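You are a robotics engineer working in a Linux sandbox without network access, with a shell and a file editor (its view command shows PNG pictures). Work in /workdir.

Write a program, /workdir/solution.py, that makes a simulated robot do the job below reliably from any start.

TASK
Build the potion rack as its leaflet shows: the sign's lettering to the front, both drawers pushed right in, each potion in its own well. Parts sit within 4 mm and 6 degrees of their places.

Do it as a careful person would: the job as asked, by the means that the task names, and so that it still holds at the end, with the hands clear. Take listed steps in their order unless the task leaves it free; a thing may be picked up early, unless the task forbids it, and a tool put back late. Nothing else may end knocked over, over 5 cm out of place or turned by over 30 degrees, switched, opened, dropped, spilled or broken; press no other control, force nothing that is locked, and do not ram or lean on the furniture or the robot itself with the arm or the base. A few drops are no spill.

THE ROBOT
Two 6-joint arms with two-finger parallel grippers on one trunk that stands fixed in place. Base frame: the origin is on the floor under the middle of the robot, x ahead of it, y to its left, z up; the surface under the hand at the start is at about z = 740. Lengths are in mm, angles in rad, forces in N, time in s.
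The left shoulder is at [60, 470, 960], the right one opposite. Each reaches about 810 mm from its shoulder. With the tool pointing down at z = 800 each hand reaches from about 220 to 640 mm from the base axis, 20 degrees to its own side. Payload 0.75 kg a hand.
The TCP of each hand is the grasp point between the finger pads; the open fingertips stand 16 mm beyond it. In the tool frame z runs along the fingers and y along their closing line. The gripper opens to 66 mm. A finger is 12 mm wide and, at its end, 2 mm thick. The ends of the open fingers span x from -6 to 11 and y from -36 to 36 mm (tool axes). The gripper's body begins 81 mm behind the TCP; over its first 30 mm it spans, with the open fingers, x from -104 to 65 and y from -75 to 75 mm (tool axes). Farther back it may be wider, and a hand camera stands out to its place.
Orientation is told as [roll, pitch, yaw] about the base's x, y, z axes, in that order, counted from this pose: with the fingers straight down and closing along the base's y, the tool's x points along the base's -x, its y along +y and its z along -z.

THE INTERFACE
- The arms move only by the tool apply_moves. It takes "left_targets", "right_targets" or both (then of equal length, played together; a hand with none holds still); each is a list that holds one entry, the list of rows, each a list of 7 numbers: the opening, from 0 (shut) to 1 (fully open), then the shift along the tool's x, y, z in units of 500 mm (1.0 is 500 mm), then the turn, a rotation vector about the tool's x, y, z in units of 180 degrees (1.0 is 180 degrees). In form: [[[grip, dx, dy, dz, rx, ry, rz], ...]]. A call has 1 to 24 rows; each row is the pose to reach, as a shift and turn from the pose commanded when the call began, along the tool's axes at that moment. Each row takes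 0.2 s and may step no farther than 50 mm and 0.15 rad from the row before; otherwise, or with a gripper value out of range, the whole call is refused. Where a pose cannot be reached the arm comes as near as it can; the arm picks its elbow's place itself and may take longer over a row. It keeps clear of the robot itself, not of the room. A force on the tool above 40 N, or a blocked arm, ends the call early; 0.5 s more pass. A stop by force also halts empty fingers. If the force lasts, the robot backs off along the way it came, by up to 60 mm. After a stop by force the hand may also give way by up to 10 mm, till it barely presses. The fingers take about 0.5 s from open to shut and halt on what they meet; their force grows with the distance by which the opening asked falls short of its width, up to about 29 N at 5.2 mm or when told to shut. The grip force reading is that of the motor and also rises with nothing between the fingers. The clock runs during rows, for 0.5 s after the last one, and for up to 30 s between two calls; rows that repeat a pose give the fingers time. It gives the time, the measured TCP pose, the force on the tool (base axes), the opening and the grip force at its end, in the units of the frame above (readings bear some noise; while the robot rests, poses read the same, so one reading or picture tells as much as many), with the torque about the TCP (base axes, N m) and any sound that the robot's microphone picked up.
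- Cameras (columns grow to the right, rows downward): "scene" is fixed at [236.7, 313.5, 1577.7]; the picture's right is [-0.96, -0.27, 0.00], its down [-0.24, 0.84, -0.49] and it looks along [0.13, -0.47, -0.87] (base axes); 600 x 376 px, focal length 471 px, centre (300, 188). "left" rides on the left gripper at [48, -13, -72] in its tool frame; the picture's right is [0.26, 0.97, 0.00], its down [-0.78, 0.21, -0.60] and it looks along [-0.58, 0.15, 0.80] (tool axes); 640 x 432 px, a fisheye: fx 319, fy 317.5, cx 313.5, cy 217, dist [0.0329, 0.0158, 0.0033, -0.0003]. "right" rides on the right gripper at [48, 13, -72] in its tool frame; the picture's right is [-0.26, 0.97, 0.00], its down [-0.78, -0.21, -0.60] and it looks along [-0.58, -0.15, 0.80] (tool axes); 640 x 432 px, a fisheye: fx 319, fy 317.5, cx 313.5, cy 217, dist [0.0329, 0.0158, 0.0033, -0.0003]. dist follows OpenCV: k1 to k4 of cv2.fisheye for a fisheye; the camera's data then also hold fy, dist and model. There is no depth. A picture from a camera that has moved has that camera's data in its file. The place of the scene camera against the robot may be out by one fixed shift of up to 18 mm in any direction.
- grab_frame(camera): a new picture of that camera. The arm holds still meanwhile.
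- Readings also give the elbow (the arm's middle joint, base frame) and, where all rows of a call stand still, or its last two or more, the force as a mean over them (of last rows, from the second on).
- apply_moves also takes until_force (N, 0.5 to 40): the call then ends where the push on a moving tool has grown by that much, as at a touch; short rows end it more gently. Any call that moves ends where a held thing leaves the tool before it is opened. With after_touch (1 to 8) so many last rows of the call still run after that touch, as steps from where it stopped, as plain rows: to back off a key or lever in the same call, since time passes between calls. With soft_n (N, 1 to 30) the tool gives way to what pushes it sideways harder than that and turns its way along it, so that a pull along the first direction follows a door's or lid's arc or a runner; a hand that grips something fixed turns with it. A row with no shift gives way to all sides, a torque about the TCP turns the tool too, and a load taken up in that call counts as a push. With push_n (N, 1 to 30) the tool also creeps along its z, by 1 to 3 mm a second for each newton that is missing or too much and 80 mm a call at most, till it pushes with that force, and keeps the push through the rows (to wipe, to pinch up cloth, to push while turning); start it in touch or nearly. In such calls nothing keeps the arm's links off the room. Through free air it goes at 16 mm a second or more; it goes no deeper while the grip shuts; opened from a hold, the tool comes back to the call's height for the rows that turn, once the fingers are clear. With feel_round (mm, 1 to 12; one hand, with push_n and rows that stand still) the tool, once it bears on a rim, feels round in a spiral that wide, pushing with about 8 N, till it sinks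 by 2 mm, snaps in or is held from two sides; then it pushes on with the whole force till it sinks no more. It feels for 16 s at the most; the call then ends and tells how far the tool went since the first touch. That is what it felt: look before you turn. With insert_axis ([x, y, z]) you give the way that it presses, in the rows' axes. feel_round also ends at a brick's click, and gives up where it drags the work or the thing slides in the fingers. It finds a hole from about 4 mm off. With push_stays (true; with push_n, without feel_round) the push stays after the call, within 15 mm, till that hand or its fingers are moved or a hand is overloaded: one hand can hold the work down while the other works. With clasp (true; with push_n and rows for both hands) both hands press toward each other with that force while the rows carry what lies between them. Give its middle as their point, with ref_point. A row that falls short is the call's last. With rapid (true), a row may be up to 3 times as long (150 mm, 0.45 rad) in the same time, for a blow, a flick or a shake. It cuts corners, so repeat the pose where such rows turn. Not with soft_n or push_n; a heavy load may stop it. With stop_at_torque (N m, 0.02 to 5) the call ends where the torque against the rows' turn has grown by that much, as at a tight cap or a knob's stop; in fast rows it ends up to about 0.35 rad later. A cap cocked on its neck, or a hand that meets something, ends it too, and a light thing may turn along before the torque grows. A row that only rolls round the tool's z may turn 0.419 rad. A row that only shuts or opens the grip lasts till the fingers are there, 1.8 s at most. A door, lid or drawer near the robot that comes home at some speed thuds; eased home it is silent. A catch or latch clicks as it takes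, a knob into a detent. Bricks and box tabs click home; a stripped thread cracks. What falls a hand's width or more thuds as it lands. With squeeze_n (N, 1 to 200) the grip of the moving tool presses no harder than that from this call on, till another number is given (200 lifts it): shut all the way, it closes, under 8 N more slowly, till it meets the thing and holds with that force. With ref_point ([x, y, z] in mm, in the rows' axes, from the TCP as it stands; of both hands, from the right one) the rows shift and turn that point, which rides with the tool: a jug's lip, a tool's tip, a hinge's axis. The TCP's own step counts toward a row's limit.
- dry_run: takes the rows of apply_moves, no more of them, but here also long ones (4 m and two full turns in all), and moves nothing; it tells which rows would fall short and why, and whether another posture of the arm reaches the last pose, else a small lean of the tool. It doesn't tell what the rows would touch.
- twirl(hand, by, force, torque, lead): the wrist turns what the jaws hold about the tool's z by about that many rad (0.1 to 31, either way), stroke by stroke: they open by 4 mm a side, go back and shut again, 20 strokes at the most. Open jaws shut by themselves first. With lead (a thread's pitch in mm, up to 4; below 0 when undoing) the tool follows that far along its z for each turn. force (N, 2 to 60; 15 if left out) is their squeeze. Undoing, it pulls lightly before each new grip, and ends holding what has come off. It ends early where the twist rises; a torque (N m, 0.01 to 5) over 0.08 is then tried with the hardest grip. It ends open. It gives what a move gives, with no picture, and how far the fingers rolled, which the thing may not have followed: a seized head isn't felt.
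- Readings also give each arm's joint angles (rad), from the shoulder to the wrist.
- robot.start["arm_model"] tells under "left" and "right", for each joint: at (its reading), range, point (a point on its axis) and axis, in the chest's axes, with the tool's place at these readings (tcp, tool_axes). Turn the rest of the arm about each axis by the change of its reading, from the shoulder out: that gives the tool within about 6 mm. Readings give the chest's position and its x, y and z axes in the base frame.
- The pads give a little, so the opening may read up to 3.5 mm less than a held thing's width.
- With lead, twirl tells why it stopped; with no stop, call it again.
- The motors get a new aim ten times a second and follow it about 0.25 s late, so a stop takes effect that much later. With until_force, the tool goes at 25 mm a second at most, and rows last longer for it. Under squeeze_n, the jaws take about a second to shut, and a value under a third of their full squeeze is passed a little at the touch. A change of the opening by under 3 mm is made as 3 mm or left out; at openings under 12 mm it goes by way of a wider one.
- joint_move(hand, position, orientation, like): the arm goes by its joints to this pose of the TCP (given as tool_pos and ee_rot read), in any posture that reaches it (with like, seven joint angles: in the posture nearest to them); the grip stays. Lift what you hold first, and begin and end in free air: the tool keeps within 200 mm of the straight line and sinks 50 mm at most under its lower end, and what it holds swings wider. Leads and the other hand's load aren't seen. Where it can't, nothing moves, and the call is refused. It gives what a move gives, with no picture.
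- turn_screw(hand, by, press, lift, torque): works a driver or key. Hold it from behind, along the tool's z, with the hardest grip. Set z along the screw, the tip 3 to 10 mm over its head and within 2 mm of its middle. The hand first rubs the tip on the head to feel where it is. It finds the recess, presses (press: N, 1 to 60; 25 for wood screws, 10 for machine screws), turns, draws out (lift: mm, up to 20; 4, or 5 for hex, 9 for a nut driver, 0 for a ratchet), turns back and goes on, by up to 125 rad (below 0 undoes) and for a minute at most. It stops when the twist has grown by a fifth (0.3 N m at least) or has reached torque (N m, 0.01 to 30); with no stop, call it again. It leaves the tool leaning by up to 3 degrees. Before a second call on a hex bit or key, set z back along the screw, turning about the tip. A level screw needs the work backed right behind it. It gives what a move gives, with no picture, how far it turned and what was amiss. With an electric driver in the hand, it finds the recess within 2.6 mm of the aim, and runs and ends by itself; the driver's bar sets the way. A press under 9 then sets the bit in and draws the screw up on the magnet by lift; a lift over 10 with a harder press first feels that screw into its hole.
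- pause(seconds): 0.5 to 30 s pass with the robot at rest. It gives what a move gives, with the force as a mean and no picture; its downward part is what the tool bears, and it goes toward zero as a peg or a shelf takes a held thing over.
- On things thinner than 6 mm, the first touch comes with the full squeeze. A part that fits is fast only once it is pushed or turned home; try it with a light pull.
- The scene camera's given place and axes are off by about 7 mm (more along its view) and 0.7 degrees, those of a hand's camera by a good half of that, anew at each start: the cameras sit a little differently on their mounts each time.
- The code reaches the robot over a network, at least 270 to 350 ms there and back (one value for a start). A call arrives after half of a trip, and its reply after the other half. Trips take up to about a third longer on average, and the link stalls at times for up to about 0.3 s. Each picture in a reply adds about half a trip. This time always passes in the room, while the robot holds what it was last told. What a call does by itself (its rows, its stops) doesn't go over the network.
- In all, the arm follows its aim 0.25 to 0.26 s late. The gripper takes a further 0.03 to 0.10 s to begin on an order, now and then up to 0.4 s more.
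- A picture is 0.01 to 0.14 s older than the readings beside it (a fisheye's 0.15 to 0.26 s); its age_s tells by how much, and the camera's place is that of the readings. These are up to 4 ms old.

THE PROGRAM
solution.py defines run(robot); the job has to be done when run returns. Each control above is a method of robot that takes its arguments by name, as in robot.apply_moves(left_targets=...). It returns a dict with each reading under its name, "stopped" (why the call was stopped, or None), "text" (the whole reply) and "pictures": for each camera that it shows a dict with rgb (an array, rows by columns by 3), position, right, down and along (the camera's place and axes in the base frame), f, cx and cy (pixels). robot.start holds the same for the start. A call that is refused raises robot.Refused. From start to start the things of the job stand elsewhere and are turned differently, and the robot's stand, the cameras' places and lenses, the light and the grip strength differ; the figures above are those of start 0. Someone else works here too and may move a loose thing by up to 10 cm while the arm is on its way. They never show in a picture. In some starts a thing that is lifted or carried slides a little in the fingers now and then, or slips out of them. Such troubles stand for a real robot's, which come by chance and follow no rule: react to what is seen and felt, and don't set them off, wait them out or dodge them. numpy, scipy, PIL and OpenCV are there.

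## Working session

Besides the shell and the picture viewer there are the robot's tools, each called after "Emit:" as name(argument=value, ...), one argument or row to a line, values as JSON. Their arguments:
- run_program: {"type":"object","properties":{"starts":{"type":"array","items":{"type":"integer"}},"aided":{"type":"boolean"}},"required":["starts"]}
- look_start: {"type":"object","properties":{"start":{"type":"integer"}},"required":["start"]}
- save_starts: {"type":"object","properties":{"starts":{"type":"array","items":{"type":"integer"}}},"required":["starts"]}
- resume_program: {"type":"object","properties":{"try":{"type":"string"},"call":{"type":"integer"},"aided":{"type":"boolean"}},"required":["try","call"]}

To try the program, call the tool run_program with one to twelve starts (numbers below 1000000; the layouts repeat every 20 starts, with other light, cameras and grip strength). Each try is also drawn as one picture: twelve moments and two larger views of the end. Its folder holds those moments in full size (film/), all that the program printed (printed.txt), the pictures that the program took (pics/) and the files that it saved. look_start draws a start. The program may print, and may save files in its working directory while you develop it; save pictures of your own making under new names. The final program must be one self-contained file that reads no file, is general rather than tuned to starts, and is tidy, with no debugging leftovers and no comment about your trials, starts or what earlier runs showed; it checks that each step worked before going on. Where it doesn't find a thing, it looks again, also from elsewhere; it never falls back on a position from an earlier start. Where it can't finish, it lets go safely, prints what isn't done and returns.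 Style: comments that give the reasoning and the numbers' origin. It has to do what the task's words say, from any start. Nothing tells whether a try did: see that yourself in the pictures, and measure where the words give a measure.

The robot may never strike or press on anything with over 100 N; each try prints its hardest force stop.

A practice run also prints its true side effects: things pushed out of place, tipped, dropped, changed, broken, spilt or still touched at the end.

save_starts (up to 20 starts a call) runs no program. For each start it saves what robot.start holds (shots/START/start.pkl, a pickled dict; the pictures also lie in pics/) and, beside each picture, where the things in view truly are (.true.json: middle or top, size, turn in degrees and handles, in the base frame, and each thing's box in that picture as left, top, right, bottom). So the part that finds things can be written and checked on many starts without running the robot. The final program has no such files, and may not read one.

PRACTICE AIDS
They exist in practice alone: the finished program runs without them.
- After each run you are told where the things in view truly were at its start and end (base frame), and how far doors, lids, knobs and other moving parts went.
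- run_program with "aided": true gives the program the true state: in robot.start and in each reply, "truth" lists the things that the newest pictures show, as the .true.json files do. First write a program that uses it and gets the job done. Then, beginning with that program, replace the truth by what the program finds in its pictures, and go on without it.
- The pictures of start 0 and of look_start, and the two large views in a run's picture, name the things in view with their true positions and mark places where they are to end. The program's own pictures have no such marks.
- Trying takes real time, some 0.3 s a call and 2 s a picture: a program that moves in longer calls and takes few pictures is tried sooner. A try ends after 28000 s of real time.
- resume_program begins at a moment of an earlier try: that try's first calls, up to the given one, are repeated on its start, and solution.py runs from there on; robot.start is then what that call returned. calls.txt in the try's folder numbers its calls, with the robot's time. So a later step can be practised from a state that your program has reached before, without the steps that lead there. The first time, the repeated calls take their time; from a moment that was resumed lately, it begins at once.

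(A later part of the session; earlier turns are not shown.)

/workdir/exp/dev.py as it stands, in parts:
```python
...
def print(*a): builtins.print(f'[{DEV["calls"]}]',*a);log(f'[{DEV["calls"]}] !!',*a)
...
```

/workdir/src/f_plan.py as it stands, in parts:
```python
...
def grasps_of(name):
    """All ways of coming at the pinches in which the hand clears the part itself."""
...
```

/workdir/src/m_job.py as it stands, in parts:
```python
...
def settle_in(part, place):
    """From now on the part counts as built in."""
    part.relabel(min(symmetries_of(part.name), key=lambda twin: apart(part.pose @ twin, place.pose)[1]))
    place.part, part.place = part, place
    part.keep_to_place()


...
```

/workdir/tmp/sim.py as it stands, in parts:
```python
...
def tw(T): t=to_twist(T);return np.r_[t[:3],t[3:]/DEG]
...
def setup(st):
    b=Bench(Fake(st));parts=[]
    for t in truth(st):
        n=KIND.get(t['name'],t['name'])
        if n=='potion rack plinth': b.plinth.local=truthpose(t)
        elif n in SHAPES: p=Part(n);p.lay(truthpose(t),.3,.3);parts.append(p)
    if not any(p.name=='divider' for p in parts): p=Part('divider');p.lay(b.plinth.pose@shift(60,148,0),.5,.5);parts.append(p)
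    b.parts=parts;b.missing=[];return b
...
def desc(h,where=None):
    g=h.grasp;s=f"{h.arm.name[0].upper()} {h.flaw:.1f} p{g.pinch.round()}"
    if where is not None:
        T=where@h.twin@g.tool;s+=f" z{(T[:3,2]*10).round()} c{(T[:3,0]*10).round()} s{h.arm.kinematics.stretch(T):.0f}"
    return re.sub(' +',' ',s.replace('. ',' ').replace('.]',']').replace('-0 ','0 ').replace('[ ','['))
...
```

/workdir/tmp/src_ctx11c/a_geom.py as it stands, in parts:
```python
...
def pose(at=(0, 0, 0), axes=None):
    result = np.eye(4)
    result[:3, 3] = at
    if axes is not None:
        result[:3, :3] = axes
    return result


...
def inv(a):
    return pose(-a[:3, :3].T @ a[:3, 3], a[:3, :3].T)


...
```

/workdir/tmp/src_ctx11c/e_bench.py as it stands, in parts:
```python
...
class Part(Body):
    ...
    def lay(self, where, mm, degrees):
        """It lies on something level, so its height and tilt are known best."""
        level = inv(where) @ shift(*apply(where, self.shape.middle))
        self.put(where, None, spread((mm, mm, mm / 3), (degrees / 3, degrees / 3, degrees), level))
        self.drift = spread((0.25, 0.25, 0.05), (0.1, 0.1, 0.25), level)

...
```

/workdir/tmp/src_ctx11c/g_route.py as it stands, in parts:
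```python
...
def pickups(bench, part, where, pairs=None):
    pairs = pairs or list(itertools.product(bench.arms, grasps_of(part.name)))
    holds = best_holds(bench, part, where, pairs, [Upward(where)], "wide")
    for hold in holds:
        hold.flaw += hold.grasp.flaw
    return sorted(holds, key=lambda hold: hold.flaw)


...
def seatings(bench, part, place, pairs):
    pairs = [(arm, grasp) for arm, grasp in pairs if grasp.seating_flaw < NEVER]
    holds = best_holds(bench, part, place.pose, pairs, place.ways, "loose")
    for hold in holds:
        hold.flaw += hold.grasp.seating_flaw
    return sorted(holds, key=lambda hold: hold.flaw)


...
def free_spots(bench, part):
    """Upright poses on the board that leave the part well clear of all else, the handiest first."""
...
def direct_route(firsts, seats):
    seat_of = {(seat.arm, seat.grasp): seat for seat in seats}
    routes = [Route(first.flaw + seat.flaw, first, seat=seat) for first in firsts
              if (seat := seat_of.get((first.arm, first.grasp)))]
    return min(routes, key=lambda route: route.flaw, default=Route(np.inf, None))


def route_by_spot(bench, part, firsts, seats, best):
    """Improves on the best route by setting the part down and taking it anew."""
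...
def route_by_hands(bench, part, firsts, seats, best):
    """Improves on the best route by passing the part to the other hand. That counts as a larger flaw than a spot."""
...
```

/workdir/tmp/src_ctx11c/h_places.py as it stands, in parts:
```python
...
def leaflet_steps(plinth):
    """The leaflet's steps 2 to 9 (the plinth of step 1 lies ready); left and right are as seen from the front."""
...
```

```bash
cd /workdir && cat src/m_job.py src/k_seat.py
```

```text
from l_stock import *

# ----------------------------------------------------------------------------
# The job
# ----------------------------------------------------------------------------


def departure(part, place):
    """How far a part's middle is from its place (mm) and by how much it is turned (degrees).

    What the rack itself rules out is the pictures' error, of up to 3 mm, and doesn't count: no part sinks below
    its place, none is down in its opening and yet to one side, and a drawer in its bay can only be too far out.
    """
    relative = inv(place.plinth.pose @ place.local) @ part.pose
    off = apply(relative, part.shape.middle) - part.shape.middle
    if in_bay(part, place):
        return max(-off[0], 0), 0.0
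    distance = np.linalg.norm(off - np.clip(off, -3, (3, 3, 0)))
    if part.kind == "potion":
        # It either stands straight or wedges at over 10 degrees, so its hard-to-see tilt is given 2 degrees.
        return distance, np.arccos(min(relative[2, 2], 1)) / DEG - 2
    return distance, min(apart(twin, relative)[1] for twin in symmetries_of(part.name))


def sits(part, place):
    """Well inside the task's 4 mm and 6 degrees, which leaves room for the pictures' error."""
    return not part.doubtful and max(np.divide(departure(part, place), (2.8, 4.5))) < 1


def in_bay(part, place):
    off = to_twist(inv(place.pose) @ part.pose)
    return part.kind == "drawer" and (np.abs(off + (25, 0, 0, 0, 0, 0)) < (31, 6, 5, 0.12, 0.12, 0.2)).all()


def measure(bench, part, views):
    """Measures a part in the rack without taking for granted that it sits: a wedged one looks much the same.

    Gives the number of its edge points that are in view.
    """
    middle = shift(*part.shape.middle)
    count, share = refit(part, views, bench.things, spread(2, 2, middle), spread(2.5, 5, middle), 7)
    # In plain view, a plate has over nine tenths of its edge points, and the other parts have seven tenths.
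    part.doubtful = count >= 20 and share < (0.8 if count >= 70 and part.kind not in STANDS_ALONE else 0.45)
    part.lay(part.pose, 1, 1)
    return count


def look_at_rack(bench, arms, target, side):
    """A view from the front and from one side, as a list that is empty if no hand gets there."""
    arm = go_to_see(bench, arms, target, (1, 0.6 * side, -1), 240)
    return [bench.look(arm)] if arm else []


def sits_from_two_sides(bench, part, place):
    views, arm = [bench.last_view], min(bench.arms, key=lambda arm: apart(arm.hand.pose, place.pose)[0])
    views += look_at_rack(bench, [arm], apply(part.pose, part.shape.middle), arm.kinematics.hand_sign)
    measure(bench, part, views)
    return sits(part, place)


def settle_in(part, place):
    """From now on the part counts as built in."""
    part.relabel(min(symmetries_of(part.name), key=lambda twin: apart(part.pose @ twin, place.pose)[1]))
    place.part, part.place = part, place
    part.keep_to_place()


def in_the_way(bench, part, place):
    """The other loose parts that lie in a place or in the way into it."""
    passing = [place.pose @ step for step in (*place.ways[0].steps, np.eye(4))]
    return [other for other in bench.parts if other is not part and not other.place
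            and min(gap(part.shape, where, other.shape, other.pose) for where in passing) < 3]


def take_anyhow(bench, parts):
    """Picks up one of these parts, to be laid aside or passed on, or else drags one clear. False if neither works."""
    for part in parts:
        if hold := next(iter(pickups(bench, part, part.pose)), None) or awkward_pickup(bench, part):
            pick_up(bench, part, hold)
            has_slid(hold.arm)
            return True
    return any(drag_clear(bench, part) for part in parts)


def follow(bench, route, part, place):
    arm = route.first.arm
    if not arm.held:
        pick_up(bench, part, route.first)
        if has_slid(arm):
            return
    if route.seat:
        seat(bench, part, route.seat, place)
    elif route.taker:
        hand_over(bench, part, arm, route.taker, route.meeting)
    else:
        put_down(bench, arm, route.spot)


def advance(bench, places):
    """Takes the next step toward filling one of these open places."""
    holder = next((arm for arm in bench.arms if arm.held), None)
    loose = [holder.held] if holder else [part for part in bench.parts if not part.place]
    pairs = [(part, place) for place in places for part in loose if part.name == place.name]
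    for part, place in pairs * (not holder):
        if max(np.divide(departure(part, place), (8, 12))) < 1 and sits_from_two_sides(bench, part, place):
            return settle_in(part, place)
        if part.doubtful:
            raise Mishap(f"the {part.name} doesn't look right")
        if in_bay(part, place):
            return push_drawer(bench, part, place)
    # A part that has been taken before comes first: it may lie awkwardly, and what is built next could shut it in.
    for group in ([pair for pair in pairs if (pair[0].origin is None) == untouched] for untouched in (False, True)):
        blockers = {pair: in_the_way(bench, *pair) for pair in group}
        options = [(route, *pair) for pair in group if not blockers[pair] and (route := plan_route(bench, *pair))]
        if options:
            return follow(bench, *min(options, key=lambda option: option[0].flaw))
        if holder:
            return lay_aside(bench, holder)
        if take_anyhow(bench, dict.fromkeys(sum(blockers.values(), []) + [part for part, _ in group])):
            return
    neighbours = [other for other in loose if other.kind in STANDS_ALONE and other.name != places[0].name
                  and any(gap(part.shape, part.pose, other.shape, other.pose) < FAR for part, _ in pairs)]
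    if not take_anyhow(bench, neighbours):
        for part, _ in pairs:
            part.doubtful = True  # it may not lie quite as it seems
        bench.in_vain(f"no hand can get at the {places[0].name}")


def inspect(bench, steps):
    """Measures what has been built afresh, from two sides. Gives the places whose parts don't sit.

    They count as open again, unless later steps have been built round them.
    """
    middle, faulty = apply(bench.plinth.pose, (-10, 0, 80)), []
    views = look_at_rack(bench, bench.arms, middle, 1) + look_at_rack(bench, bench.arms, middle, -1)
    built = [[place for place in step if place.part] for step in steps]
    for k, place in ((k, place) for k, step in enumerate(built) for place in step):
        part, before = place.part, place.part.pose
        # Under 50 points, as the drawers leave of the divider, are too few to overrule its earlier check.
        if measure(bench, part, views) >= 50 and not sits(part, place):
            faulty.append(place)
            if part.kind in ("sign", "drawer", "potion") or not any(built[k + 1:]):
                part.leave_place()
                continue
        part.local, part.doubtful = before, False
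        part.keep_to_place()
    return faulty


def build(bench, steps):
    """Works through the leaflet's steps. After a mishap it takes stock and goes on from what it finds."""
    turns = collections.Counter()
    find_missing(bench, find_rack(bench))
    while True:
        places = tuple(next(filter(None, ([place for place in step if not place.part] for step in steps)), []))
        # A part takes up to five turns of this loop. If it takes many more, the fault may lie in the rack.
        turns[places] += 1
        if turns[places] > (35 if places else 5):
            raise Stuck("too many tries")
        try:
            take_stock(bench)
            if places and turns[places] % 9:
                advance(bench, places)
            elif not (faulty := inspect(bench, steps)) and not places:
                return
            elif not places and all(place.part for place in faulty):
                raise Stuck("not seen to sit: " + ", ".join(place.title for place in faulty))
        except Mishap as mishap:
            print(mishap)


def withdraw(bench):
    """Sets down whatever is still held, if possible where it was taken from, and takes the hands away."""
    for arm in bench.arms:
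        for action in (lambda: get_clear(bench, arm), lambda: arm.held and put_down(bench, arm, arm.held.origin),
                       lambda: arm.held and lower_to_touch(arm), lambda: park(bench, arm)):
            try:
                action()
            except Mishap as mishap:
                print(mishap)


def run(robot):
    bench = Bench(robot)
    steps = leaflet_steps(bench.plinth)
    try:
        build(bench, steps)
        print("the rack is built")
    except (Stuck, Mishap) as reason:
        print("giving up:", reason)
        for place in itertools.chain(*steps):
            if not place.part:
                print("not in place:", place.title)
    withdraw(bench)
from j_find import *

# ----------------------------------------------------------------------------
# Feeling a part into its place
# ----------------------------------------------------------------------------


class Seating:
    """One attempt along one way. command is the displacement that the arm is told, which a touch keeps it from."""

    PUSH = 2.5  # N: enough to stay in touch, too little to twist a part in the fingers
    DRAG = 4.0  # N: above the friction of that push, well under the 10 N that shift the board

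    def __init__(self, bench, arm, place, way):
        self.bench, self.arm, self.part, self.place, self.way = bench, arm, arm.held, place, way
        self.command = way.entry.copy()

    def tool(self, displacement):
        return self.place.pose @ self.way.displaced(displacement) @ inv(self.part.local)

    @property
    def displacement(self):
        return self.way.displacement(inv(self.place.pose) @ self.part.pose)

    def depth(self, displacement):
        return (displacement - self.way.entry)[:3] @ self.way.inward

    def lean(self, command, push=PUSH, rows=2):
        commands = np.linspace(self.command, command, rows + 1)[1:]
        self.arm.play([self.arm.error.joints_for(self.tool(step)) for step in commands],
                      force=push and push * self.way.inward)
        self.command = command

    def land(self):
        for mm in 20, 6:
            self.arm.move(self.tool(self.way.before(mm)), 10)
            sight(self.bench, self.arm, self.part)
            if has_slid(self.arm):
                raise Mishap(f"the {self.part.name} has slid in the fingers")
        self.arm.settle(self.tool(self.way.before(5)), 0.9, 0.4, 3)
        self.arm.play(self.arm.line(self.tool(self.way.entry), 2))
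        self.lean(self.way.entry)

    def sweep(self, direction, goal, deep_enough):
        """Drags the part until it is there, has dropped in or is blocked, and then eases off to a light lean."""
        inward, most = self.way.inward, 2 + self.DRAG * self.arm.give(direction)
        while True:
            now = self.displacement
            lead = (self.command - now)[:3] @ direction
            step = inward * max(self.depth(now) - self.depth(self.command), 0)
            if self.depth(now) > deep_enough or now[:3] @ direction > goal or lead > most:
                self.command = self.command + np.concatenate([step - direction * max(lead - most / 3, 0), np.zeros(3)])
                return
            self.lean(self.command + np.concatenate([step + direction * np.clip(most / 4, 1, 2), np.zeros(3)]))

    def swing_in(self, depth):
        """With the pivot hanging this deep, draws the part to the end of its slot and straightens it there."""
        way = self.way
        self.command = self.displacement
        self.command[2] = way.entry[2] - depth
        while (self.command - self.displacement)[:3] @ way.swing < 2.5 and self.displacement[:3] @ way.swing < 3:
            self.lean(self.command + np.concatenate([1.5 * way.swing, np.zeros(3)]), None)
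        self.lean(np.concatenate([self.command[:3], way.end[3:]]), None, rows=8)

    def sink(self, push, rocking=np.zeros(6)):
        """Follows the part in. The command is never more than 4 mm ahead, or the part would turn in the fingers."""
        way = self.way
        while True:
            before = self.depth(self.displacement)
            rest = max(self.depth(way.end) - before - 4, 0)
            self.lean(way.end + rocking - np.concatenate([way.inward * rest, np.zeros(3)]), push)
            if rest == 0 or self.depth(self.displacement) < before + 1:
                return

    def press_home(self):
        """Straightens the part while it still leans on the walls, then pushes, and rocks it if it binds."""
        way = self.way
        self.lean(np.concatenate([self.command[:3], way.end[3:]]), rows=5)
        self.sink(self.PUSH)
        # Along the view, the pictures can be out by 3 mm. So a part that won't budge is given ever more, up to
        # where it is still safe to let go; a view from the side then tells whether it sits.
        for push, near_enough in (3, 1.5), (5, 2.5), (8, 3.5), (None, 4.5):
            sight(self.bench, self.arm, self.part)
            left = way.end - self.displacement
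            if left[:3] @ way.inward < near_enough and np.abs(left[3:5]).max() < 4:
                return True
            twisted = apart(self.arm.grasp.tool, inv(self.part.local))[1] > 10
            if not push or twisted or self.depth(self.displacement) < 2:
                return False
            for across in np.delete(np.eye(3), np.abs(way.inward).argmax(), axis=0):
                for sign in 1, -1, 0:
                    self.sink(push, sign * np.concatenate([2 * across, 1.5 * across]))

    def back_out(self):
        now, self.arm.trim[:] = self.displacement, 0
        self.arm.move(self.tool(now - np.concatenate([self.way.inward * (self.depth(now) + 18), np.zeros(3)])), 6)

    def run(self):
        self.land()
        # The arm's give makes the first touch read 2 mm deep. Any more means that the part is held higher than seen.
        excess = np.clip(self.depth(self.displacement) - 2, 0, 3)
        for direction, goal, deep_enough in self.way.sweeps:
            self.sweep(direction, goal, deep_enough + excess)
        self.lean(self.command)
        sight(self.bench, self.arm, self.part)
        if self.depth(self.displacement) > 3:
            if self.way.swing is not None:
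                self.swing_in(5.5 + excess / 2)
            if self.press_home():
                self.lean(self.displacement, 1)
                return True
        self.back_out()
        return False


def seat(bench, part, hold, place):
    """Fits the held part in and lets go. The retries take turns among the ways that need the same posture."""
    arm = hold.arm
    part.relabel(inv(hold.twin))
    arm.grasp = Grasp(hold.twin @ hold.grasp.tool, hold.grasp.width, hold.grasp.flaw, hold.grasp.seating_flaw)
    ways = [hold.way] + [way for way in place.ways
                         if way is not hold.way and np.linalg.norm((way.entry - hold.way.entry)[3:]) < 7]
    travel(bench, arm, Seating(bench, arm, place, hold.way).tool(hold.way.before(20)))
    for way in itertools.islice(itertools.cycle(ways), 4):
        if Seating(bench, arm, place, way).run():
            let_go(arm)
            # Its place guides it sideways. How deep it has gone and how it leans is for the picture to tell.
            guide = np.where(np.abs(way.inward), 2, place.play[:3] / 2 + 0.2)
            part.put(place.pose @ shift(*way.end[:3]), None, spread(guide, (1.5, 1.5, 0.5 if way.inward[2] else 1.5)))
            sight(bench, arm, part)
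            return
    part.failures[arm, hold.grasp] += 1
    raise Mishap(f"the {place.title} didn't go in")


def push_drawer(bench, drawer, place):
    """Pushes a drawer that stands in its bay right in, with the shut fingertips on its knob."""
    knob, options, obstacles = apply(place.pose, (-42.5, 0, 18)), [], bench.obstacles(drawer)
    way_left = max((inv(drawer.pose) @ place.pose)[0, 3], 0)
    for arm, tilt, yaw, flip in itertools.product(bench.arms, (20, 32, 45), (-40, -20, 0, 20, 40), (0, 180)):
        tool = shift(*knob) @ turn(EZ, yaw) @ turn(EY, -tilt) @ pose(axes=FINGERS_DOWN) @ turn(EZ, flip)
        corner = np.array([4.4 + 5 * np.sign(tool[0, 0]), 0, 16])  # the one of the fingertips' corners that leads
        tools = np.array([shift(-back) @ tool @ shift(*-corner) for back in (-2, way_left / 2, way_left + 12)])
        flaw = posture_flaw(arm, tools).max() + abs(yaw) / 50 + apart(arm.hand.pose, tool)[0] / 200
        if flaw < np.inf:
            flaw += crowding(arm, 0, tools, obstacles) + crowding(arm, PEEP, tools[2:], obstacles)
            options.append((flaw, arm, tools))
    flaw, arm, tools = cheapest(options, (np.inf, None, None))
    if flaw == np.inf:
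        raise Mishap(f"no hand can reach the {place.title}'s knob")
    park(bench, bench.other(arm))
    arm.opening = PEEP
    travel(bench, arm, tools[2])
    sight(bench, arm, drawer)
    arm.grip(0)
    arm.settle(drawer.pose @ shift(-7) @ inv(place.pose) @ tools[0])
    postures = arm.line(tools[0], 3)
    arm.play(postures)
    arm.play(postures[-1:] * 2, force=3 * place.pose[:3, 0])
    drawer.lay(place.pose, 3, 1)
    arm.move(shift(-30) @ tools[0], 10)
    arm.grip(PEEP)
    sight(bench, arm, drawer)
```

```bash
cd /workdir && time N=1 ./py tmp/sim.py 0 | cut -c1-900; grep -n '!!' tmp/simA.txt tmp/simB.txt | cut -c1-500
```

```text
--- start 0 [ 428. -130.] 12
left side       7s PICK L 0.2 p[22 0 81] z[0 -7 -7] c[0 7 -7] s491 61/67 67/52 34/85 HANDOVER R 0.0 p[-22 0 38] z[0 6 -8] c[0 8 6] s451 43/154 90/148 98/144 62/49 SEAT R 0.8 p[-22 0 38] z[5 0 -9] c[9 0 5] s473 62/184 62/175 45/157 63/197
right side     50s PICK L 0.7 p[-4 0 40] z[ 0 -10 -3] c[0 3 -10] s440 56/146 61/112 10/158 HANDOVER R 0.0 p[22 0 81] z[-4 6 -7] c[3 8 5] s469 45/270 !!MISHAP no free path for the right arm HANDOVER R 0.0 p[22 0 81] z[-4 6 -7] c[3 8 5] s469 45/270 !!MISHAP no free path for the right arm HANDOVER R 0.0 p[22 0 81] z[-4 6 -7] c[3 8 5] s469 45/270 !!MISHAP no free path for the right arm HANDOVER R 0.0 p[22 0 81] z[-4 6 -7] c[3 8 5] s469 45/270 !!MISHAP no free path for the right arm HANDOVER R 0.0 p[22 0 81] z[-4 6 -7] c[3 8 5] s469 45/270 !!MISHAP no free path for the right arm HANDOVER R 0.0 p[44 0 105] z[-4 6 -7] c[3 8 5] s462 45/217 93/191 94/141 65/123 SEAT R 8.4 p[44 0 105] z[ 0 0 -10] c[-10 0 -0] s516 67/143 68/116 54/87 92/133
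tmp/simA.txt:3:right side     53s PICK L 0.7 p[-4 0 40] z[ 0 -10 -3] c[0 3 -10] s440 56/146 61/112 10/158 HANDOVER R 0.0 p[22 0 81] z[-4 6 -7] c[3 8 5] s469 45/270 !!MISHAP no free path for the right arm HANDOVER R 0.0 p[22 0 81] z[-4 6 -7] c[3 8 5] s469 45/270 !!MISHAP no free path for the right arm HANDOVER R 0.0 p[22 0 81] z[-4 6 -7] c[3 8 5] s469 45/270 !!MISHAP no free path for the right arm HANDOVER R 0.0 p[22 0 81] z[-4 6 -7] c[3 8 5] s469 45/270 !!MISHAP no free path for the right arm HA
tmp/simA.txt:61:left drawer    53s PICK R 0.0 p[6 0 21] z[ 0 0 -10] c[-10 3 -0] s501 151/61 161/44 175/26 PUT [ -50. -180.   60.] 174/172 151/382 PICK R 1.0 p[-28 15 27] z[-2 1 -10] c[-8 5 3] s503 103/115 110/69 70/83 PUT [ -35. -150.    0.] 71/80 85/72 PICK R 0.3 p[-19 0 21] z[ 3 0 -10] c[-10 0 -3] s501 165/200 164/119 178/129 PUT [ -35. -150.    0.] 178/129 165/203 PICK R 0.3 p[-19 0 21] z[ 3 0 -10] c[-10 0 -3] s501 165/200 164/119 178/129 PUT [ -35. -150.    0.] 178/129 165/203 !!FORCED
tmp/simA.txt:126:left drawer    53s PICK R 0.6 p[6 0 21] z[ 3 0 -10] c[10 1 3] s511 157/203 158/119 172/117 PUT [ -20. -180.  -60.] 165/66 157/70 PICK R 0.1 p[6 0 21] z[0 0 -10] c[5 -9 0] s537 150/306 151/192 162/187 PUT [ -35. -180.   60.] 163/56 150/83 PICK R 0.7 p[-28 15 27] z[-2 1 -10] c[-8 5 3] s515 105/110 97/70 71/91 PUT [ -35. -180.   60.] 71/91 87/103 PICK R 0.7 p[-28 15 27] z[-2 1 -10] c[-8 5 3] s515 105/110 97/70 71/91 PUT [ -35. -180.   60.] 71/91 87/103 !!FORCED
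real	0m57.819s
user	0m57.633s
sys	0m0.152s
```

```bash
cd /workdir && sed -n '53,65p;118,130p' tmp/simA.txt | cut -c1-330; cat src/h_places.py
```

```text
--- start 4 [478.  70.] 12
right side      5s PICK L 0.7 p[-22 0 38] z[0 -9 -5] c[0 5 -9] s455 84/89 79/79 32/76 SEAT L 0.9 p[-22 0 38] z[9 0 -5] c[-5 0 -9] s519 54/211 52/201 35/170 102/230
left side       1s PICK L 0.5 p[-22 0 38] z[ 0 3 -10] c[0 10 3] s556 70/52 71/36 55/2 SEAT L 0.8 p[-22 0 38] z[ 3 0 -10] c[10 0 3] s480 54/139 54/122 36/105 68/224
divider         1s PICK L 4.4 p[-11 0 32] z[7 0 -7] c[-7 0 -7] s409 51/107 54/66 46/69 SEAT L 1.0 p[-11 0 32] z[7 0 -7] c[-7 0 -7] s471 48/231 45/185 28/95 55/212
lower tread     5s PICK L 1.1 p[0 20 9] z[ 0 0 -10] c[0 -10 -0] s415 83/42 78/29 105/13 SEAT L 1.4 p[0 20 9] z[ 0 0 -10] c[0 10 -0] s551 103/128 106/144 104/151 103/254
upper tread     3s PICK L 1.7 p[0 0 9] z[ 1 2 -10] c[-4 -9 -3] s378 72/51 73/50 88/15 SEAT L 0.4 p[0 0 9] z[ 0 -3 -10] c[0 10 -3] s566 95/96 82/98 86/111 70/201
sign            2s PICK R 0.8 p[ 0 -24 26] z[ 0 3 -10] c[0 10 3] s563 42/29 43/20 42/14 HANDOVER L 0.0 p[0 24 26] z[0 -6 -8] c[0 8 -6] s535 41/204 104/167 115/162 95/117 SEAT L 2.1 p[0 24 26] z[0 -9 -5] c[0 5 -9] s513 96/117 93/135 39/111 109/120
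right drawer   16s PICK R 0.6 p[-28 15 27] z[0 3 -10] c[-2 10 3] s507 103/44 110/30 71/39 SEAT R 1.9 p[-28 15 27] z[ 0 3 -10] c[0 10 3] s595 76/57 70/66 49/77 47/155 PUSH 129/281 91/288
left drawer    53s PICK R 0.0 p[6 0 21] z[ 0 0 -10] c[-10 3 -0] s501 151/61 161/44 175/26 PUT [ -50. -180.   60.] 174/172 151/382 PICK R 1.0 p[-28 15 27] z[-2 1 -10] c[-8 5 3] s503 103/115 110/69 70/83 PUT [ -35. -150.    0.] 71/80 85/72 PICK R 0.3 p[-19 0 21] z[ 3 0 -10] c[-10 0 -3] s501 165/200 164/119 178/129 PUT [ -35. -150.
green potion    6s PICK L 1.3 p[0 0 44] z[3 -4 -9] c[-6 6 -5] s560 83/261 86/204 76/169 SEAT L 2.1 p[0 0 44] z[4 -3 -9] c[-7 4 -5] s525 76/355 77/299 54/258 66/420
blue potion    13s PICK R 1.3 p[0 0 44] z[-6 6 -5] c[4 -4 -9] s438 93/206 90/195 76/181 SEAT R 4.9 p[0 0 44] z[8 2 -5] c[-5 -1 -9] s584 74/276 65/253 47/230 71/415
yellow potion   7s PICK L 0.1 p[0 0 21] z[5 -2 -9] c[-8 4 -5] s554 77/278 81/143 78/206 SEAT L 2.0 p[0 0 21] z[5 0 -9] c[-9 0 -5] s519 88/497 71/411 53/387 57/645
red potion      4s PICK R 1.3 p[0 0 44] z[6 -6 -5] c[-4 4 -9] s465 91/57 88/46 75/39 SEAT R 3.0 p[0 0 44] z[8 2 -5] c[-5 -1 -9] s564 76/388 71/309 38/253 53/525
--- start 9 [478.  70.] 12
right side      6s PICK L 0.7 p[-22 0 38] z[0 -9 -5] c[0 5 -9] s455 85/85 79/81 32/78 SEAT L 0.9 p[-22 0 38] z[9 0 -5] c[-5 0 -9] s519 54/210 52/200 35/170 102/229
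left side       1s PICK L 0.5 p[-22 0 38] z[ 0 3 -10] c[0 10 3] s556 70/51 71/36 57/1 SEAT L 0.8 p[-22 0 38] z[ 3 0 -10] c[10 0 3] s480 55/135 55/118 38/107 67/223
divider         2s PICK L 4.4 p[-11 0 32] z[7 0 -7] c[-7 0 -7] s409 51/108 54/66 45/70 SEAT L 1.0 p[-11 0 32] z[7 0 -7] c[-7 0 -7] s471 47/233 44/186 27/97 56/212
lower tread     5s PICK L 1.2 p[0 20 9] z[0 0 -10] c[ 2 -10 -0] s393 100/31 101/14 111/5 SEAT L 1.4 p[0 20 9] z[ 0 0 -10] c[0 10 -0] s551 104/129 105/146 105/151 98/254
upper tread     3s PICK L 1.7 p[0 0 9] z[ 0 3 -10] c[-2 -9 -3] s370 74/35 75/34 97/5 SEAT L 0.4 p[0 0 9] z[ 0 -3 -10] c[0 10 -3] s566 95/97 80/99 86/109 71/197
sign            2s PICK R 0.8 p[ 0 -24 26] z[ 0 3 -10] c[0 10 3] s563 42/29 44/20 44/15 HANDOVER L 0.0 p[0 24 26] z[0 -6 -8] c[0 8 -6] s535 43/208 104/167 117/163 98/120 SEAT L 2.1 p[0 24 26] z[0 -9 -5] c[0 5 -9] s513 96/118 93/136 39/110 109/120
right drawer   14s PICK R 0.8 p[-19 0 21] z[5 -1 -9] c[-8 2 -5] s423 146/67 151/34 174/28 SEAT R 1.2 p[-19 0 21] z[5 0 -9] c[-9 0 -5] s578 154/298 152/260 141/259 149/501 PUSH 128/284 89/296
left drawer    53s PICK R 0.6 p[6 0 21] z[ 3 0 -10] c[10 1 3] s511 157/203 158/119 172/117 PUT [ -20. -180.  -60.] 165/66 157/70 PICK R 0.1 p[6 0 21] z[0 0 -10] c[5 -9 0] s537 150/306 151/192 162/187 PUT [ -35. -180.   60.] 163/56 150/83 PICK R 0.7 p[-28 15 27] z[-2 1 -10] c[-8 5 3] s515 105/110 97/70 71/91 PUT [ -35. -180.   60
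green potion    6s PICK L 1.3 p[0 0 44] z[4 -4 -9] c[-6 6 -5] s565 79/258 83/202 70/159 SEAT L 2.1 p[0 0 44] z[4 -2 -9] c[-8 4 -5] s525 76/356 77/299 54/258 66/420
blue potion    11s PICK R 1.3 p[0 0 44] z[-6 6 -5] c[4 -4 -9] s438 93/205 90/196 77/187 SEAT R 4.9 p[0 0 44] z[8 2 -5] c[-5 -1 -9] s584 74/277 65/261 47/240 71/422
yellow potion   6s PICK L 0.1 p[0 0 21] z[4 -2 -9] c[-8 4 -5] s557 79/248 81/138 78/191 SEAT L 2.0 p[0 0 21] z[5 0 -9] c[-9 0 -5] s519 88/497 71/413 53/390 56/646
red potion      3s PICK R 1.3 p[0 0 44] z[6 -6 -5] c[-4 4 -9] s465 91/58 88/46 75/39 SEAT R 3.0 p[0 0 44] z[8 2 -5] c[-5 -1 -9] s564 77/394 71/311 39/260 52/524
from g_route import *

# ----------------------------------------------------------------------------
# The places in the rack and the ways into them
# ----------------------------------------------------------------------------


class Way:
    """How a part is felt into an opening with 0.4 mm of play a side, by a hand that is steady to 1 mm.

    The part comes in tilted and a little aside, so that one corner is sure to dip into the opening. Dragged
    under a light push, that corner meets the opening's wall just as the rest of the part is free to drop in.
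    A displacement is the pivot's shift from its place (mm) and the part's turn (degrees, a rotation vector).
    entry is the displacement at the first touch, and end the one at which the fingers let go. Each sweep
    is a direction, the shift to be reached along it, and the depth that ends it sooner. swing is the
    direction of one more sweep that is made without the push.
    """

    def __init__(self, pivot, entry, sweeps, end=(0, 0, 0, 0, 0, 0), inward=-EZ, swing=None):
        self.pivot, self.entry, self.end = (np.array(vector, float) for vector in (pivot, entry, end))
        self.sweeps, self.inward, self.swing = sweeps, inward, swing
        self.steps = [self.displaced(displacement) for displacement in (self.before(20), self.entry, self.end)]

    def before(self, mm):
        return self.entry - np.concatenate([self.inward * mm, np.zeros(3)])

    def displaced(self, displacement):
        return pose(self.pivot + displacement[:3], rot(displacement[3:] * DEG)) @ shift(*-self.pivot)

    def displacement(self, displaced):
        return np.concatenate([apply(displaced, self.pivot) - self.pivot, rotvec(displaced[:3, :3]) / DEG])

    def flaw(self, arm, pinch):
        """Pressing on a corner twists the part in the fingers the more, the farther off to the side they hold it.
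        A drag toward the arm's shoulder turns that joint's friction round, and the light push gets heavy."""
        outward = unit(EX + arm.kinematics.hand_sign * EY)
        heavy = np.mean([1 - direction @ outward for direction, *_ in self.sweeps])
        return (np.linalg.norm(np.cross(pinch - self.pivot, self.inward)) / 40) ** 2 + heavy


def plate_ways(front, back):
    """One end of the tab dips into the slot, is drawn across it, and then along it to the slot's end.

    The other end is 9.5 mm higher, which keeps it off the rim meanwhile: there it would stick.
    """
    tilt = np.arcsin(9.5 / (back - front)) / DEG
    return [Way((x, 0, 0), (-4 * end, -1.8 * side, 14, -3 * side, tilt * end, 0), [(side * EY, 3, 4)], swing=end * EX)
            for x, end in ((front, -1), (back, 1)) for side in (-1, 1)]


def tread_ways(height):
    """The front edge is low. The sides lean by 3.3 degrees in their slots before the holes slide on the pegs."""
    return [Way((0, 0, 0), (-2, -1.3 * side, 12.6, 0, -7, 0), [(side * EY, 1.5 + height / 17, 4), (EX, 1.5, 4)],
                (0, 0, 1.2, 0, -2.5, 0)) for side in (-1, 1)]


def sign_ways():
    """First its notches drop over the forks' back prongs. Then it is drawn forward, into the forks:
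    under a drag the other way the rack would tip."""
    return [Way((-3, 0, 0), (3.5, -2.5 * side, 19.5, 0, -10, 0), [(side * EY, 2.5 + 164 / 17, 4), (-EX, 2.5, 11)])
            for side in (-1, 1)]


def drawer_ways():
    """One back corner leads. 40 mm short of home the drawer stands firmly, and the fingers are still outside."""
    return [Way((42.5, 28.5 * side, 0), (-68, -2.2 * side, 2.5, 0, 0, -6 * side), [(side * EY, 2.5, 5)],
                (-42, 0, 1, 0, 0, 0), EX) for side in (-1, 1)]


def potion_ways():
    return [Way(11 * toward, (*(-2.2 * toward[:2]), 7, *(7 * np.cross(EZ, toward))), [(toward, 2.5, 4)])
            for toward in (unit(EX + EY), unit(EX - EY))]


# How far each kind of part can be from its place while it sits in it: mm along and degrees about x, y and z.
PLAYS = {"side": (0.4, 0.4, 0.1, 3.5, 0.3, 0.7), "divider": (0.4, 0.4, 0.1, 3.5, 0.3, 1),
         "tread": (0.8, 5, 0.5, 0.4, 1, 0.7), "sign": (1.2, 8, 0.5, 0.4, 4, 0.8),
         "drawer": (0.8, 1, 0.2, 0.3, 0.3, 1.5), "potion": (1.5, 3, 0.5, 2, 2, 0.1)}


class Place:
    """Where a part belongs, in the plinth's frame, and the places of the parts that it sits on."""

    def __init__(self, plinth, title, at, ways, supports=()):
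        self.plinth, self.title, self.local, self.ways, self.supports = plinth, title, shift(*at), ways, supports
        self.name = title if "potion" in title else title.split()[-1]
        self.play, self.part = np.multiply(PLAYS[title.split()[-1]], (1, 1, 1, DEG, DEG, DEG)), None

    @property
    def pose(self):
        """The place follows the parts under it within their play."""
        plinth, strays = self.plinth.pose, []
        for support in self.supports:
            if support.part:
                shape = support.part.shape
                nearest = np.clip((inv(support.local) @ self.local)[:3, 3], shape.low, shape.high)
                strays.append(apply(inv(plinth) @ support.part.pose, nearest) - apply(support.local, nearest))
        return plinth @ shift(*np.mean(strays or [np.zeros(3)], axis=0)) @ self.local


def leaflet_steps(plinth):
    """The leaflet's steps 2 to 9 (the plinth of step 1 lies ready); left and right are as seen from the front."""
    def both(titles, x, y, z, ways, supports=()):
        return [Place(plinth, title, (x, y * side, z), ways, supports) for title, side in zip(titles, (1, -1))]

    sides = both(("left side", "right side"), 6, SIDE_Y, 6, plate_ways(-36, 34))
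    lower = Place(plinth, "lower tread", (-29, 0, 56), tread_ways(48), sides)
    upper = Place(plinth, "upper tread", (15, 0, 98), tread_ways(90), sides)
    return [sides,
            [Place(plinth, "divider", (-13, 0, 6), plate_ways(-22, 22))],
            [lower],
            [upper],
            [Place(plinth, "sign", (50, 0, 150), sign_ways(), sides)],
            both(("left drawer", "right drawer"), -19.5, 33, PLINTH_TOP, drawer_ways()),
            both(("blue potion", "green potion"), 15, WELL_Y, 98 + WELL_FLOOR, potion_ways(), [upper]),
            both(("red potion", "yellow potion"), -29, WELL_Y, 56 + WELL_FLOOR, potion_ways(), [lower])]
```

```bash
cd /workdir && ls runs | tail -25; grep -n -i "drawer" runs/037_start309/log.txt | grep -v "look\|fit" | cut -c1-200 | head -40; diff tmp/src_ctx11c/f_plan.py src/f_plan.py; diff tmp/src_ctx11c/g_route.py src/g_route.py; ls -la tmp/simA.txt tmp/s1.txt tmp/p1.txt
```

```text
033_start304
033_start305
033_start306
033_start319
034_start12
034_start3
034_start6
034_start9
035_start15
035_start18
035_start19
035_start8
036_start18
037_start307
037_start308
037_start309
037_start310
037_start311
037_start312
037_start313
037_start314
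037_start315
037_start316
037_start317
037_start318
3:[0] find_missing ['red potion', 'yellow potion', 'green potion', 'blue potion', 'drawer', 'drawer', 'side', 'side', 'divider', 'sign', 'tread', 'tread']
10:   seek drawer (False, 170) True [  -9.3 -154.9   -0.4    0.3   -0.4 -172.9] err[ 0.7 -0.8 -0.4] 14s
11:   seek drawer (False, 170) True [  -5.3 -269.4   -0.2   -0.1   -0.7  -14.9] err[ 0.5 -1.3 -0.2] 12s
194:[247] pick_up drawer R 1.0 p[-19  0 21] z[ 5 -1 -9] cam[-8 2 -5] str426
198:[257] seat right drawer R 1.3 p[-19  0 21] z[ 5 -0 -9] cam[-9 0 -5] str583 pivot[42.5 28.5  0. ] entry[-68.   -2.2   2.5   0.    0.   -6. ]
213:    seating right drawer -> True [-37.   -0.9   1.9   0.3  -0.4  -0.6]
216:[281] push_drawer right drawer
222:   sits right drawer True [ 0.5 -0.5 -1.4 -0.5  1.6  0.8]
223:[296] settle_in right drawer [ 0.5 -0.5 -1.4 -0.5  1.6  0.8]
225:[296] pick_up drawer R 0.6 p[-28 -15 27] z[-1 5 -9] cam[-1 9 5] str539
233:[317] pick_up drawer R 0.6 p[-28 15 27] z[-4 3 -9] cam[-7 4 5] str550
237:[328] seat left drawer R 3.5 p[-28 15 27] z[ 0 5 -9] cam[0 9 5] str610 pivot[42.5 28.5  0. ] entry[-68.   -2.2   2.5   0.    0.   -6. ]
253:    seating left drawer -> True [-35.6  -1.5   2.4  -0.1  -0.4  -0. ]
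256:[353] push_drawer left drawer
262:   sits left drawer True [-0.  -1.1 -0.1  0.2  0.9 -0.2]
263:[369] settle_in left drawer [-0.  -1.1 -0.1  0.2  0.9 -0.2]
487:   sits left drawer True [-0.3  0.5 -0.   0.4 -0.4  1. ]
489:   sits right drawer True [ 0.2 -2.  -0.4 -3.3 -0.4 -1.4]
50c50
<         (22, 76, 0, 2), (44, 40, 0.3, 3), (44, 70, 0.2, 4), (44, 105, 0.2, 8), (44, 138, 0.3, NEVER))]
---
>         (22, 81, 0, 2), (44, 40, 0.3, 3), (44, 70, 0.2, 4), (44, 105, 0.2, 8), (44, 138, 0.3, NEVER))]
78c78
<     """Whether the open hand clears the part, and both fingers meet it as they shut even if the hand is 3 mm out."""
---
>     """Whether the open hand clears the part, and both fingers meet it as they shut, even if the hand is 3 mm out."""
86c86
<             and all(distance(hand_shape(0, grasp.wide), tool @ shift(z=-back)) > 3.5 for back in (0, 20, 45)))
---
>             and all(distance(hand_shape(0, grasp.wide), tool @ shift(z=-back)) > 3.5 for back in (-3, 20, 45)))
-rw-r--r-- 1 agent agent  2936 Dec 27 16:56 tmp/p1.txt
-rw-r--r-- 1 agent agent  6187 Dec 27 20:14 tmp/s1.txt
-rw-r--r-- 1 agent agent 23465 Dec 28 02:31 tmp/simA.txt
```

```bash
cd /workdir && cat > tmp/dbg4.py <<'E'
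import sys
sys.argv=sys.argv[:1]
exec(open('/workdir/tmp/sim.py').read().split("if __name__")[0])
b=setup(4)
steps=leaflet_steps(b.plinth)
def force(pl,k=0):
    ps=[p for p in b.parts if p.name==pl.name and not p.place]
    p=ps[k];p.lay(pl.pose,.3,.3);settle_in(p,pl)
for st in steps[:5]:
    for pl in st: force(pl)
for p in b.parts:
    if not p.place: print(p.name,tw(inv(b.plinth.pose)@p.pose))
left,right=steps[5]
ds=[p for p in b.parts if p.name=='drawer'];ds.sort(key=lambda p:p.pose[1,3])
ds[0].lay(right.pose,.3,.3);settle_in(ds[0],right)
part=ds[1]
pairs=list(itertools.product(b.arms,grasps_of('drawer')))
firsts=pickups(b,part,part.pose);seats=seatings(b,part,left,pairs)
print('firsts',len(firsts));[print('  ',desc(h,part.pose)) for h in firsts[:4]+[h for h in firsts if h.arm.name=='left'][:4]]
print('seats',len(seats));[print('  ',desc(h,left.pose)) for h in seats[:8]+[h for h in seats if h.arm.name=='right'][:4]]
print('direct',direct_route(firsts,seats).flaw)
sp=list(itertools.islice(free_spots(b,part),40))
print([tuple(tw(inv(b.plinth.pose)@s)[[0,1,5]].round().astype(int).tolist()) for s in sp])
r=route_by_spot(b,part,firsts,seats,direct_route(firsts,seats));print(r.flaw,r.spot is not None and tw(inv(b.plinth.pose)@r.spot))
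r=route_by_hands(b,part,firsts,seats,r);print(r.flaw,r.taker)
E
./py tmp/dbg4.py; cat src/e_bench.py
```

```text
drawer [  -6. -171.    0.    0.    0.   10.]
drawer [  -6. -268.    0.    0.    0.  -15.]
red potion [-100. -247.    0.    0.    0.    0.]
yellow potion [-107. -151.    0.    0.    0.   66.]
blue potion [-125. -303.    0.    0.    0.    0.]
green potion [-144. -194.    0.    0.    0.   14.]
firsts 27
   R 0.2 p[6 0 21] z[ 3 0 -10] c[10 2 3] s509
   R 0.2 p[-19 0 21] z[ 3 0 -10] c[-10 -2 -3] s496
   R 0.3 p[6 0 21] z[ 3 0 -10] c[-10 -2 -3] s516
   R 0.4 p[-19 0 21] z[ 3 0 -10] c[10 2 3] s489
seats 10
   L 1.1 p[-19 0 21] z[ 3 0 -10] c[-10 0 -3] s494
   L 1.2 p[-19 0 21] z[ 3 0 -10] c[10 0 3] s488
   L 1.2 p[-19 0 21] z[ 0 0 -10] c[10 0 0] s526
   L 1.5 p[-19 0 21] z[7 0 -7] c[-7 0 -7] s435
   L 1.5 p[-19 0 21] z[5 0 -9] c[-9 0 -5] s461
   L 1.7 p[-28 -15 27] z[ 0 -3 -10] c[ 0 -10 3] s494
   L 1.8 p[-19 0 21] z[ 0 0 -10] c[-10 0 -0] s533
   L 2.0 p[-19 0 21] z[9 0 -5] c[-5 0 -9] s422
direct inf
[(-35, -150, 0), (-50, -180, 60), (-20, -150, 0), (-35, -180, 0), (-35, -180, 60), (-35, -180, -60), (-5, -150, 0), (-20, -180, 0), (-20, -180, 60), (-20, -180, -60), (-50, -210, -60), (-35, -210, 0), (-35, -210, 60), (-35, -210, -60), (-5, -180, 0), (-5, -180, 60), (-5, -180, -60), (-20, -210, 0), (-20, -210, 60), (-20, -210, -60), (-125, 120, 60), (-5, -210, 0), (-5, -210, 60), (-5, -210, -60), (-35, -240, -60), (-20, -240, 0), (-20, -240, 60), (-20, -240, -60), (-125, 150, 0), (-125, 150, 60), (-125, 150, -60), (-5, -240, 0), (-5, -240, 60), (-5, -240, -60), (-110, 150, 0), (-110, 150, 60), (-95, 150, 0), (-35, -270, 60), (-80, 150, 0), (-65, 150, 0)]
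inf False
inf None
from d_arm import *

# ----------------------------------------------------------------------------
# What stands on the bench, and looking at it
# ----------------------------------------------------------------------------

SHAPES = {"side": Shape(side_solids()), "divider": Shape(divider_solids()), "tread": Shape(tread_solids()),
          "sign": Shape(sign_solids()), "drawer": Shape(drawer_solids()), "plinth": Shape(plinth_solids()),
          "board": Shape(*board_solids()), "surroundings": Shape([], surroundings_solids()),
          "ground": Shape([], ground_solids()), "stand": Shape([], stand_solids()),
          "unexplored": Shape([], unexplored_solids()),
          **{name: Shape(potion_solids(name), spacing=2.2) for name in COLOURS if "potion" in name}}
BOARD_LEVEL = 749.0  # the task gives the bench as 740 high; the board and the mat under it add 9 mm
# In the order of the search: what is found no longer misleads it, so the most striking parts come first.
KIT = ("red potion", "yellow potion", "green potion", "blue potion", "drawer", "drawer", "side", "side", "divider",
       "sign", "tread", "tread")


class Part(Body):
    """A part of the kit. drift is how far it may stray between two looks, as a covariance."""

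    def __init__(self, name):
        super().__init__(name, np.eye(4), SHAPES[name])
        self.kind = name.split()[-1]
        self.drift = self.place = self.origin = None
        self.support, self.doubtful = (0, 0.0), False
        self.failures = collections.Counter()  # by arm and grasp

    def lay(self, where, mm, degrees):
        """It lies on something level, so its height and tilt are known best."""
        level = inv(where) @ shift(*apply(where, self.shape.middle))
        self.put(where, None, spread((mm, mm, mm / 3), (degrees / 3, degrees / 3, degrees), level))
        self.drift = spread((0.25, 0.25, 0.05), (0.1, 0.1, 0.25), level)

    def relabel(self, twin):
        """Takes as its frame another one in which it looks the same."""
        self.local, effect = self.local @ twin, twist_map(inv(twin))
        self.origin = None if self.origin is None else self.origin @ twin
        self.doubt, self.drift = effect @ self.doubt @ effect.T, effect @ self.drift @ effect.T

    def keep_to_place(self):
        """A part that has been built in can only be within its play; that makes it a landmark, too."""
        home, play = self.place.plinth.pose @ self.place.local, self.place.play
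        stray = np.clip(to_twist(inv(home) @ self.pose), -play, play)
        self.put(home @ from_twist(stray), None, np.diag(play / 2.5) ** 2)

    def leave_place(self):
        if self.place:
            self.place.part = self.place = None

    def attach(self, hand, tool, pinch):
        """Between flat pads it turns easily, slides seldom, and can hardly tilt."""
        self.local, self.parent = inv(tool), hand
        self.doubt = spread((1, 0.5, 0.7), (1.5, 2.5, 1.5), tool @ shift(*pinch))
        self.drift = spread((0.3, 0.2, 0.15), (0.4, 3, 0.4), tool @ shift(*pinch))


class Bench:
    def __init__(self, robot):
        self.robot = robot
        self.arms = [Arm(robot, "left"), Arm(robot, "right")]
        self.casts, self.last_view, self.vain_efforts = {}, None, 0
        self.astray = False  # whether the last close look has missed the rack
        # The plinth is the anchor: all other poses, the hands' too, are measured against it.
        # Until it has been seen, it only marks the middle of the arms' reach.
        self.plinth = Body("plinth", shift(480, 0, BOARD_LEVEL), SHAPES["plinth"])
        self.board = Body("board", np.eye(4), SHAPES["board"], self.plinth)
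        self.surroundings = Body("surroundings", np.eye(4), SHAPES["surroundings"], self.plinth)
        self.unexplored = Body("unexplored", np.eye(4), SHAPES["unexplored"], self.plinth)
        self.parts, self.missing = [], [Part(name) for name in KIT]

    def other(self, arm):
        return self.arms[1 - self.arms.index(arm)]

    def obstacles(self, but=None):
        """A missing part may still be where it was last seen."""
        unsure = {self.unexplored if part.drift is None else part for part in self.missing}
        return [body for body in [*self.things, *unsure, self.surroundings, self.stand] if body is not but]

    @property
    def stand(self):
        left, right = (arm.kinematics.shoulder + arm.error.state[12:15] for arm in self.arms)
        return Body("stand", pose((left + right) / 2, rot(EZ * (right - left)[0] / (left - right)[1])), SHAPES["stand"])

    @property
    def things(self):
        return [self.board, self.plinth, *self.parts]

    @property
    def landmarks(self):
        return [self.board, self.plinth, *(part for part in self.parts if part.place)]

    @property
    def bodies(self):
        return self.things + [body for arm in self.arms for body in arm.bodies]

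    def calibrate_camera(self, arm, picture):
        """The fingers' outlines tell how the camera sits on its mount. A crease can pass for one, hence the tries."""
        arm.camera.doubt, tries = spread((2.8, 2.8, 5.5), 0.3), []
        for _ in range(8):
            fit = Fit([View(picture, arm.camera)], arm.fingers, arm.fingers).run()
            tries.append((fit.support(*arm.fingers)[1], arm.camera.local))
            fit.restore(fit.priors)
        arm.camera.local, arm.camera.doubt = best_rated(tries)[1], None

    def picture(self, arm):
        return self.robot.grab_frame(camera=arm.name)["pictures"][arm.name]

    def view(self, arm, picture=None):
        return View(picture or self.picture(arm), arm.camera, self.casts.get(arm, np.zeros(3)))

    def fit(self, arm, view):
        """Fits the hand, the board (loose by 1 mm against the plinth) and all parts to a picture of that hand."""
        self.board.local, self.board.doubt = np.eye(4), spread((0.7, 0.7, 0), (0, 0, 0.3))
        arm.hand.local, arm.hand.doubt = arm.error.true_pose(arm.q), arm.error.doubt_at(arm.q)
        fit = Fit([view], self.bodies, self.things).run(balance=True)
        arm.hand.doubt = None
        return fit

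    def keep(self, arm, fit):
        arm.error.learn(arm.q, arm.hand.local, fit.doubt_of(arm.hand))
        self.casts[arm] = fit.views[0].cast
        for part in self.parts:
            part.doubt = fit.doubt_of(part) + part.drift
            if part.place:
                part.keep_to_place()

    def look(self, arm, part=None, picture=None):
        """Takes a picture, learns from it, and marks the parts that should show in it and don't.

        The given part is the one that matters now; it is also sought a little way from where it was.
        """
        view = self.view(arm, picture)
        fit = self.fit(arm, view)
        count, share = fit.support(*self.landmarks)
        if count >= 15 and share < 0.7:
            fit.restore(fit.priors)
            arm.error.unsettle(arm.q)
            fit = max(fit, self.fit(arm, view), key=lambda one: one.support(*self.landmarks)[1])
            fit.restore(fit.results)
        if part and fit.misses(part, 0.75):
            fit = self._seek_near(arm, view, fit, part)
        self.astray = part is not None and count >= 30 and fit.support(*self.landmarks)[1] < 0.35
        if self.astray:
            fit.restore(fit.priors)
        else:
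            self.keep(arm, fit)
        for other in self.parts:
            if other is part:
                part.doubtful, part.support = fit.misses(part, 0.45), fit.support(part)
            elif not (other.parent or self.astray) and fit.misses(other, *((0.15, 60) if other.place else (0.3, 25))):
                other.doubtful = True
        to_camera = twist_map(inv(arm.camera.local))
        self.last_view = view.freeze(arm.fingers, to_camera @ fit.doubt_of(arm.hand) @ to_camera.T + spread(0.7, 0.1))
        return self.last_view

    def _seek_near(self, arm, view, fit, part):
        """Tries poses up to a centimetre off, and gives the fit anew if one is clearly better."""
        if part.parent is arm.hand:
            slack = spread((3, 0, 3), 0, inv(part.local))  # only along the pads
        else:
            slack = spread(3, 3, shift(*part.shape.middle))
        doubt, wider = part.doubt, 6 * part.drift + slack
        part.local = fit.priors[fit.unknowns.index(part)]
        count, share = refit(part, [view], self.bodies, wider, wider, 4)
        found = part.local
        part.doubt = doubt
        fit.restore(fit.results)
        if share < max(fit.support(part)[1] + 0.15, 0.6) or merit(count, share) < max(merit(*fit.support(part)), 0) + 4:
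            return fit
        part.local, part.doubt = found, part.drift + slack / 9
        return self.fit(arm, view)

    def in_vain(self, reason):
        """Searches and last resorts draw at random, so one that comes to nothing is worth a few more goes."""
        self.vain_efforts += 1
        raise (Mishap if self.vain_efforts < 4 else Stuck)(reason)

    def lose(self, part):
        self.parts.remove(part)
        self.missing.append(part)
        part.doubtful = False
        part.leave_place()

    def regain(self, part):
        self.missing.remove(part)
        self.parts.append(part)
```

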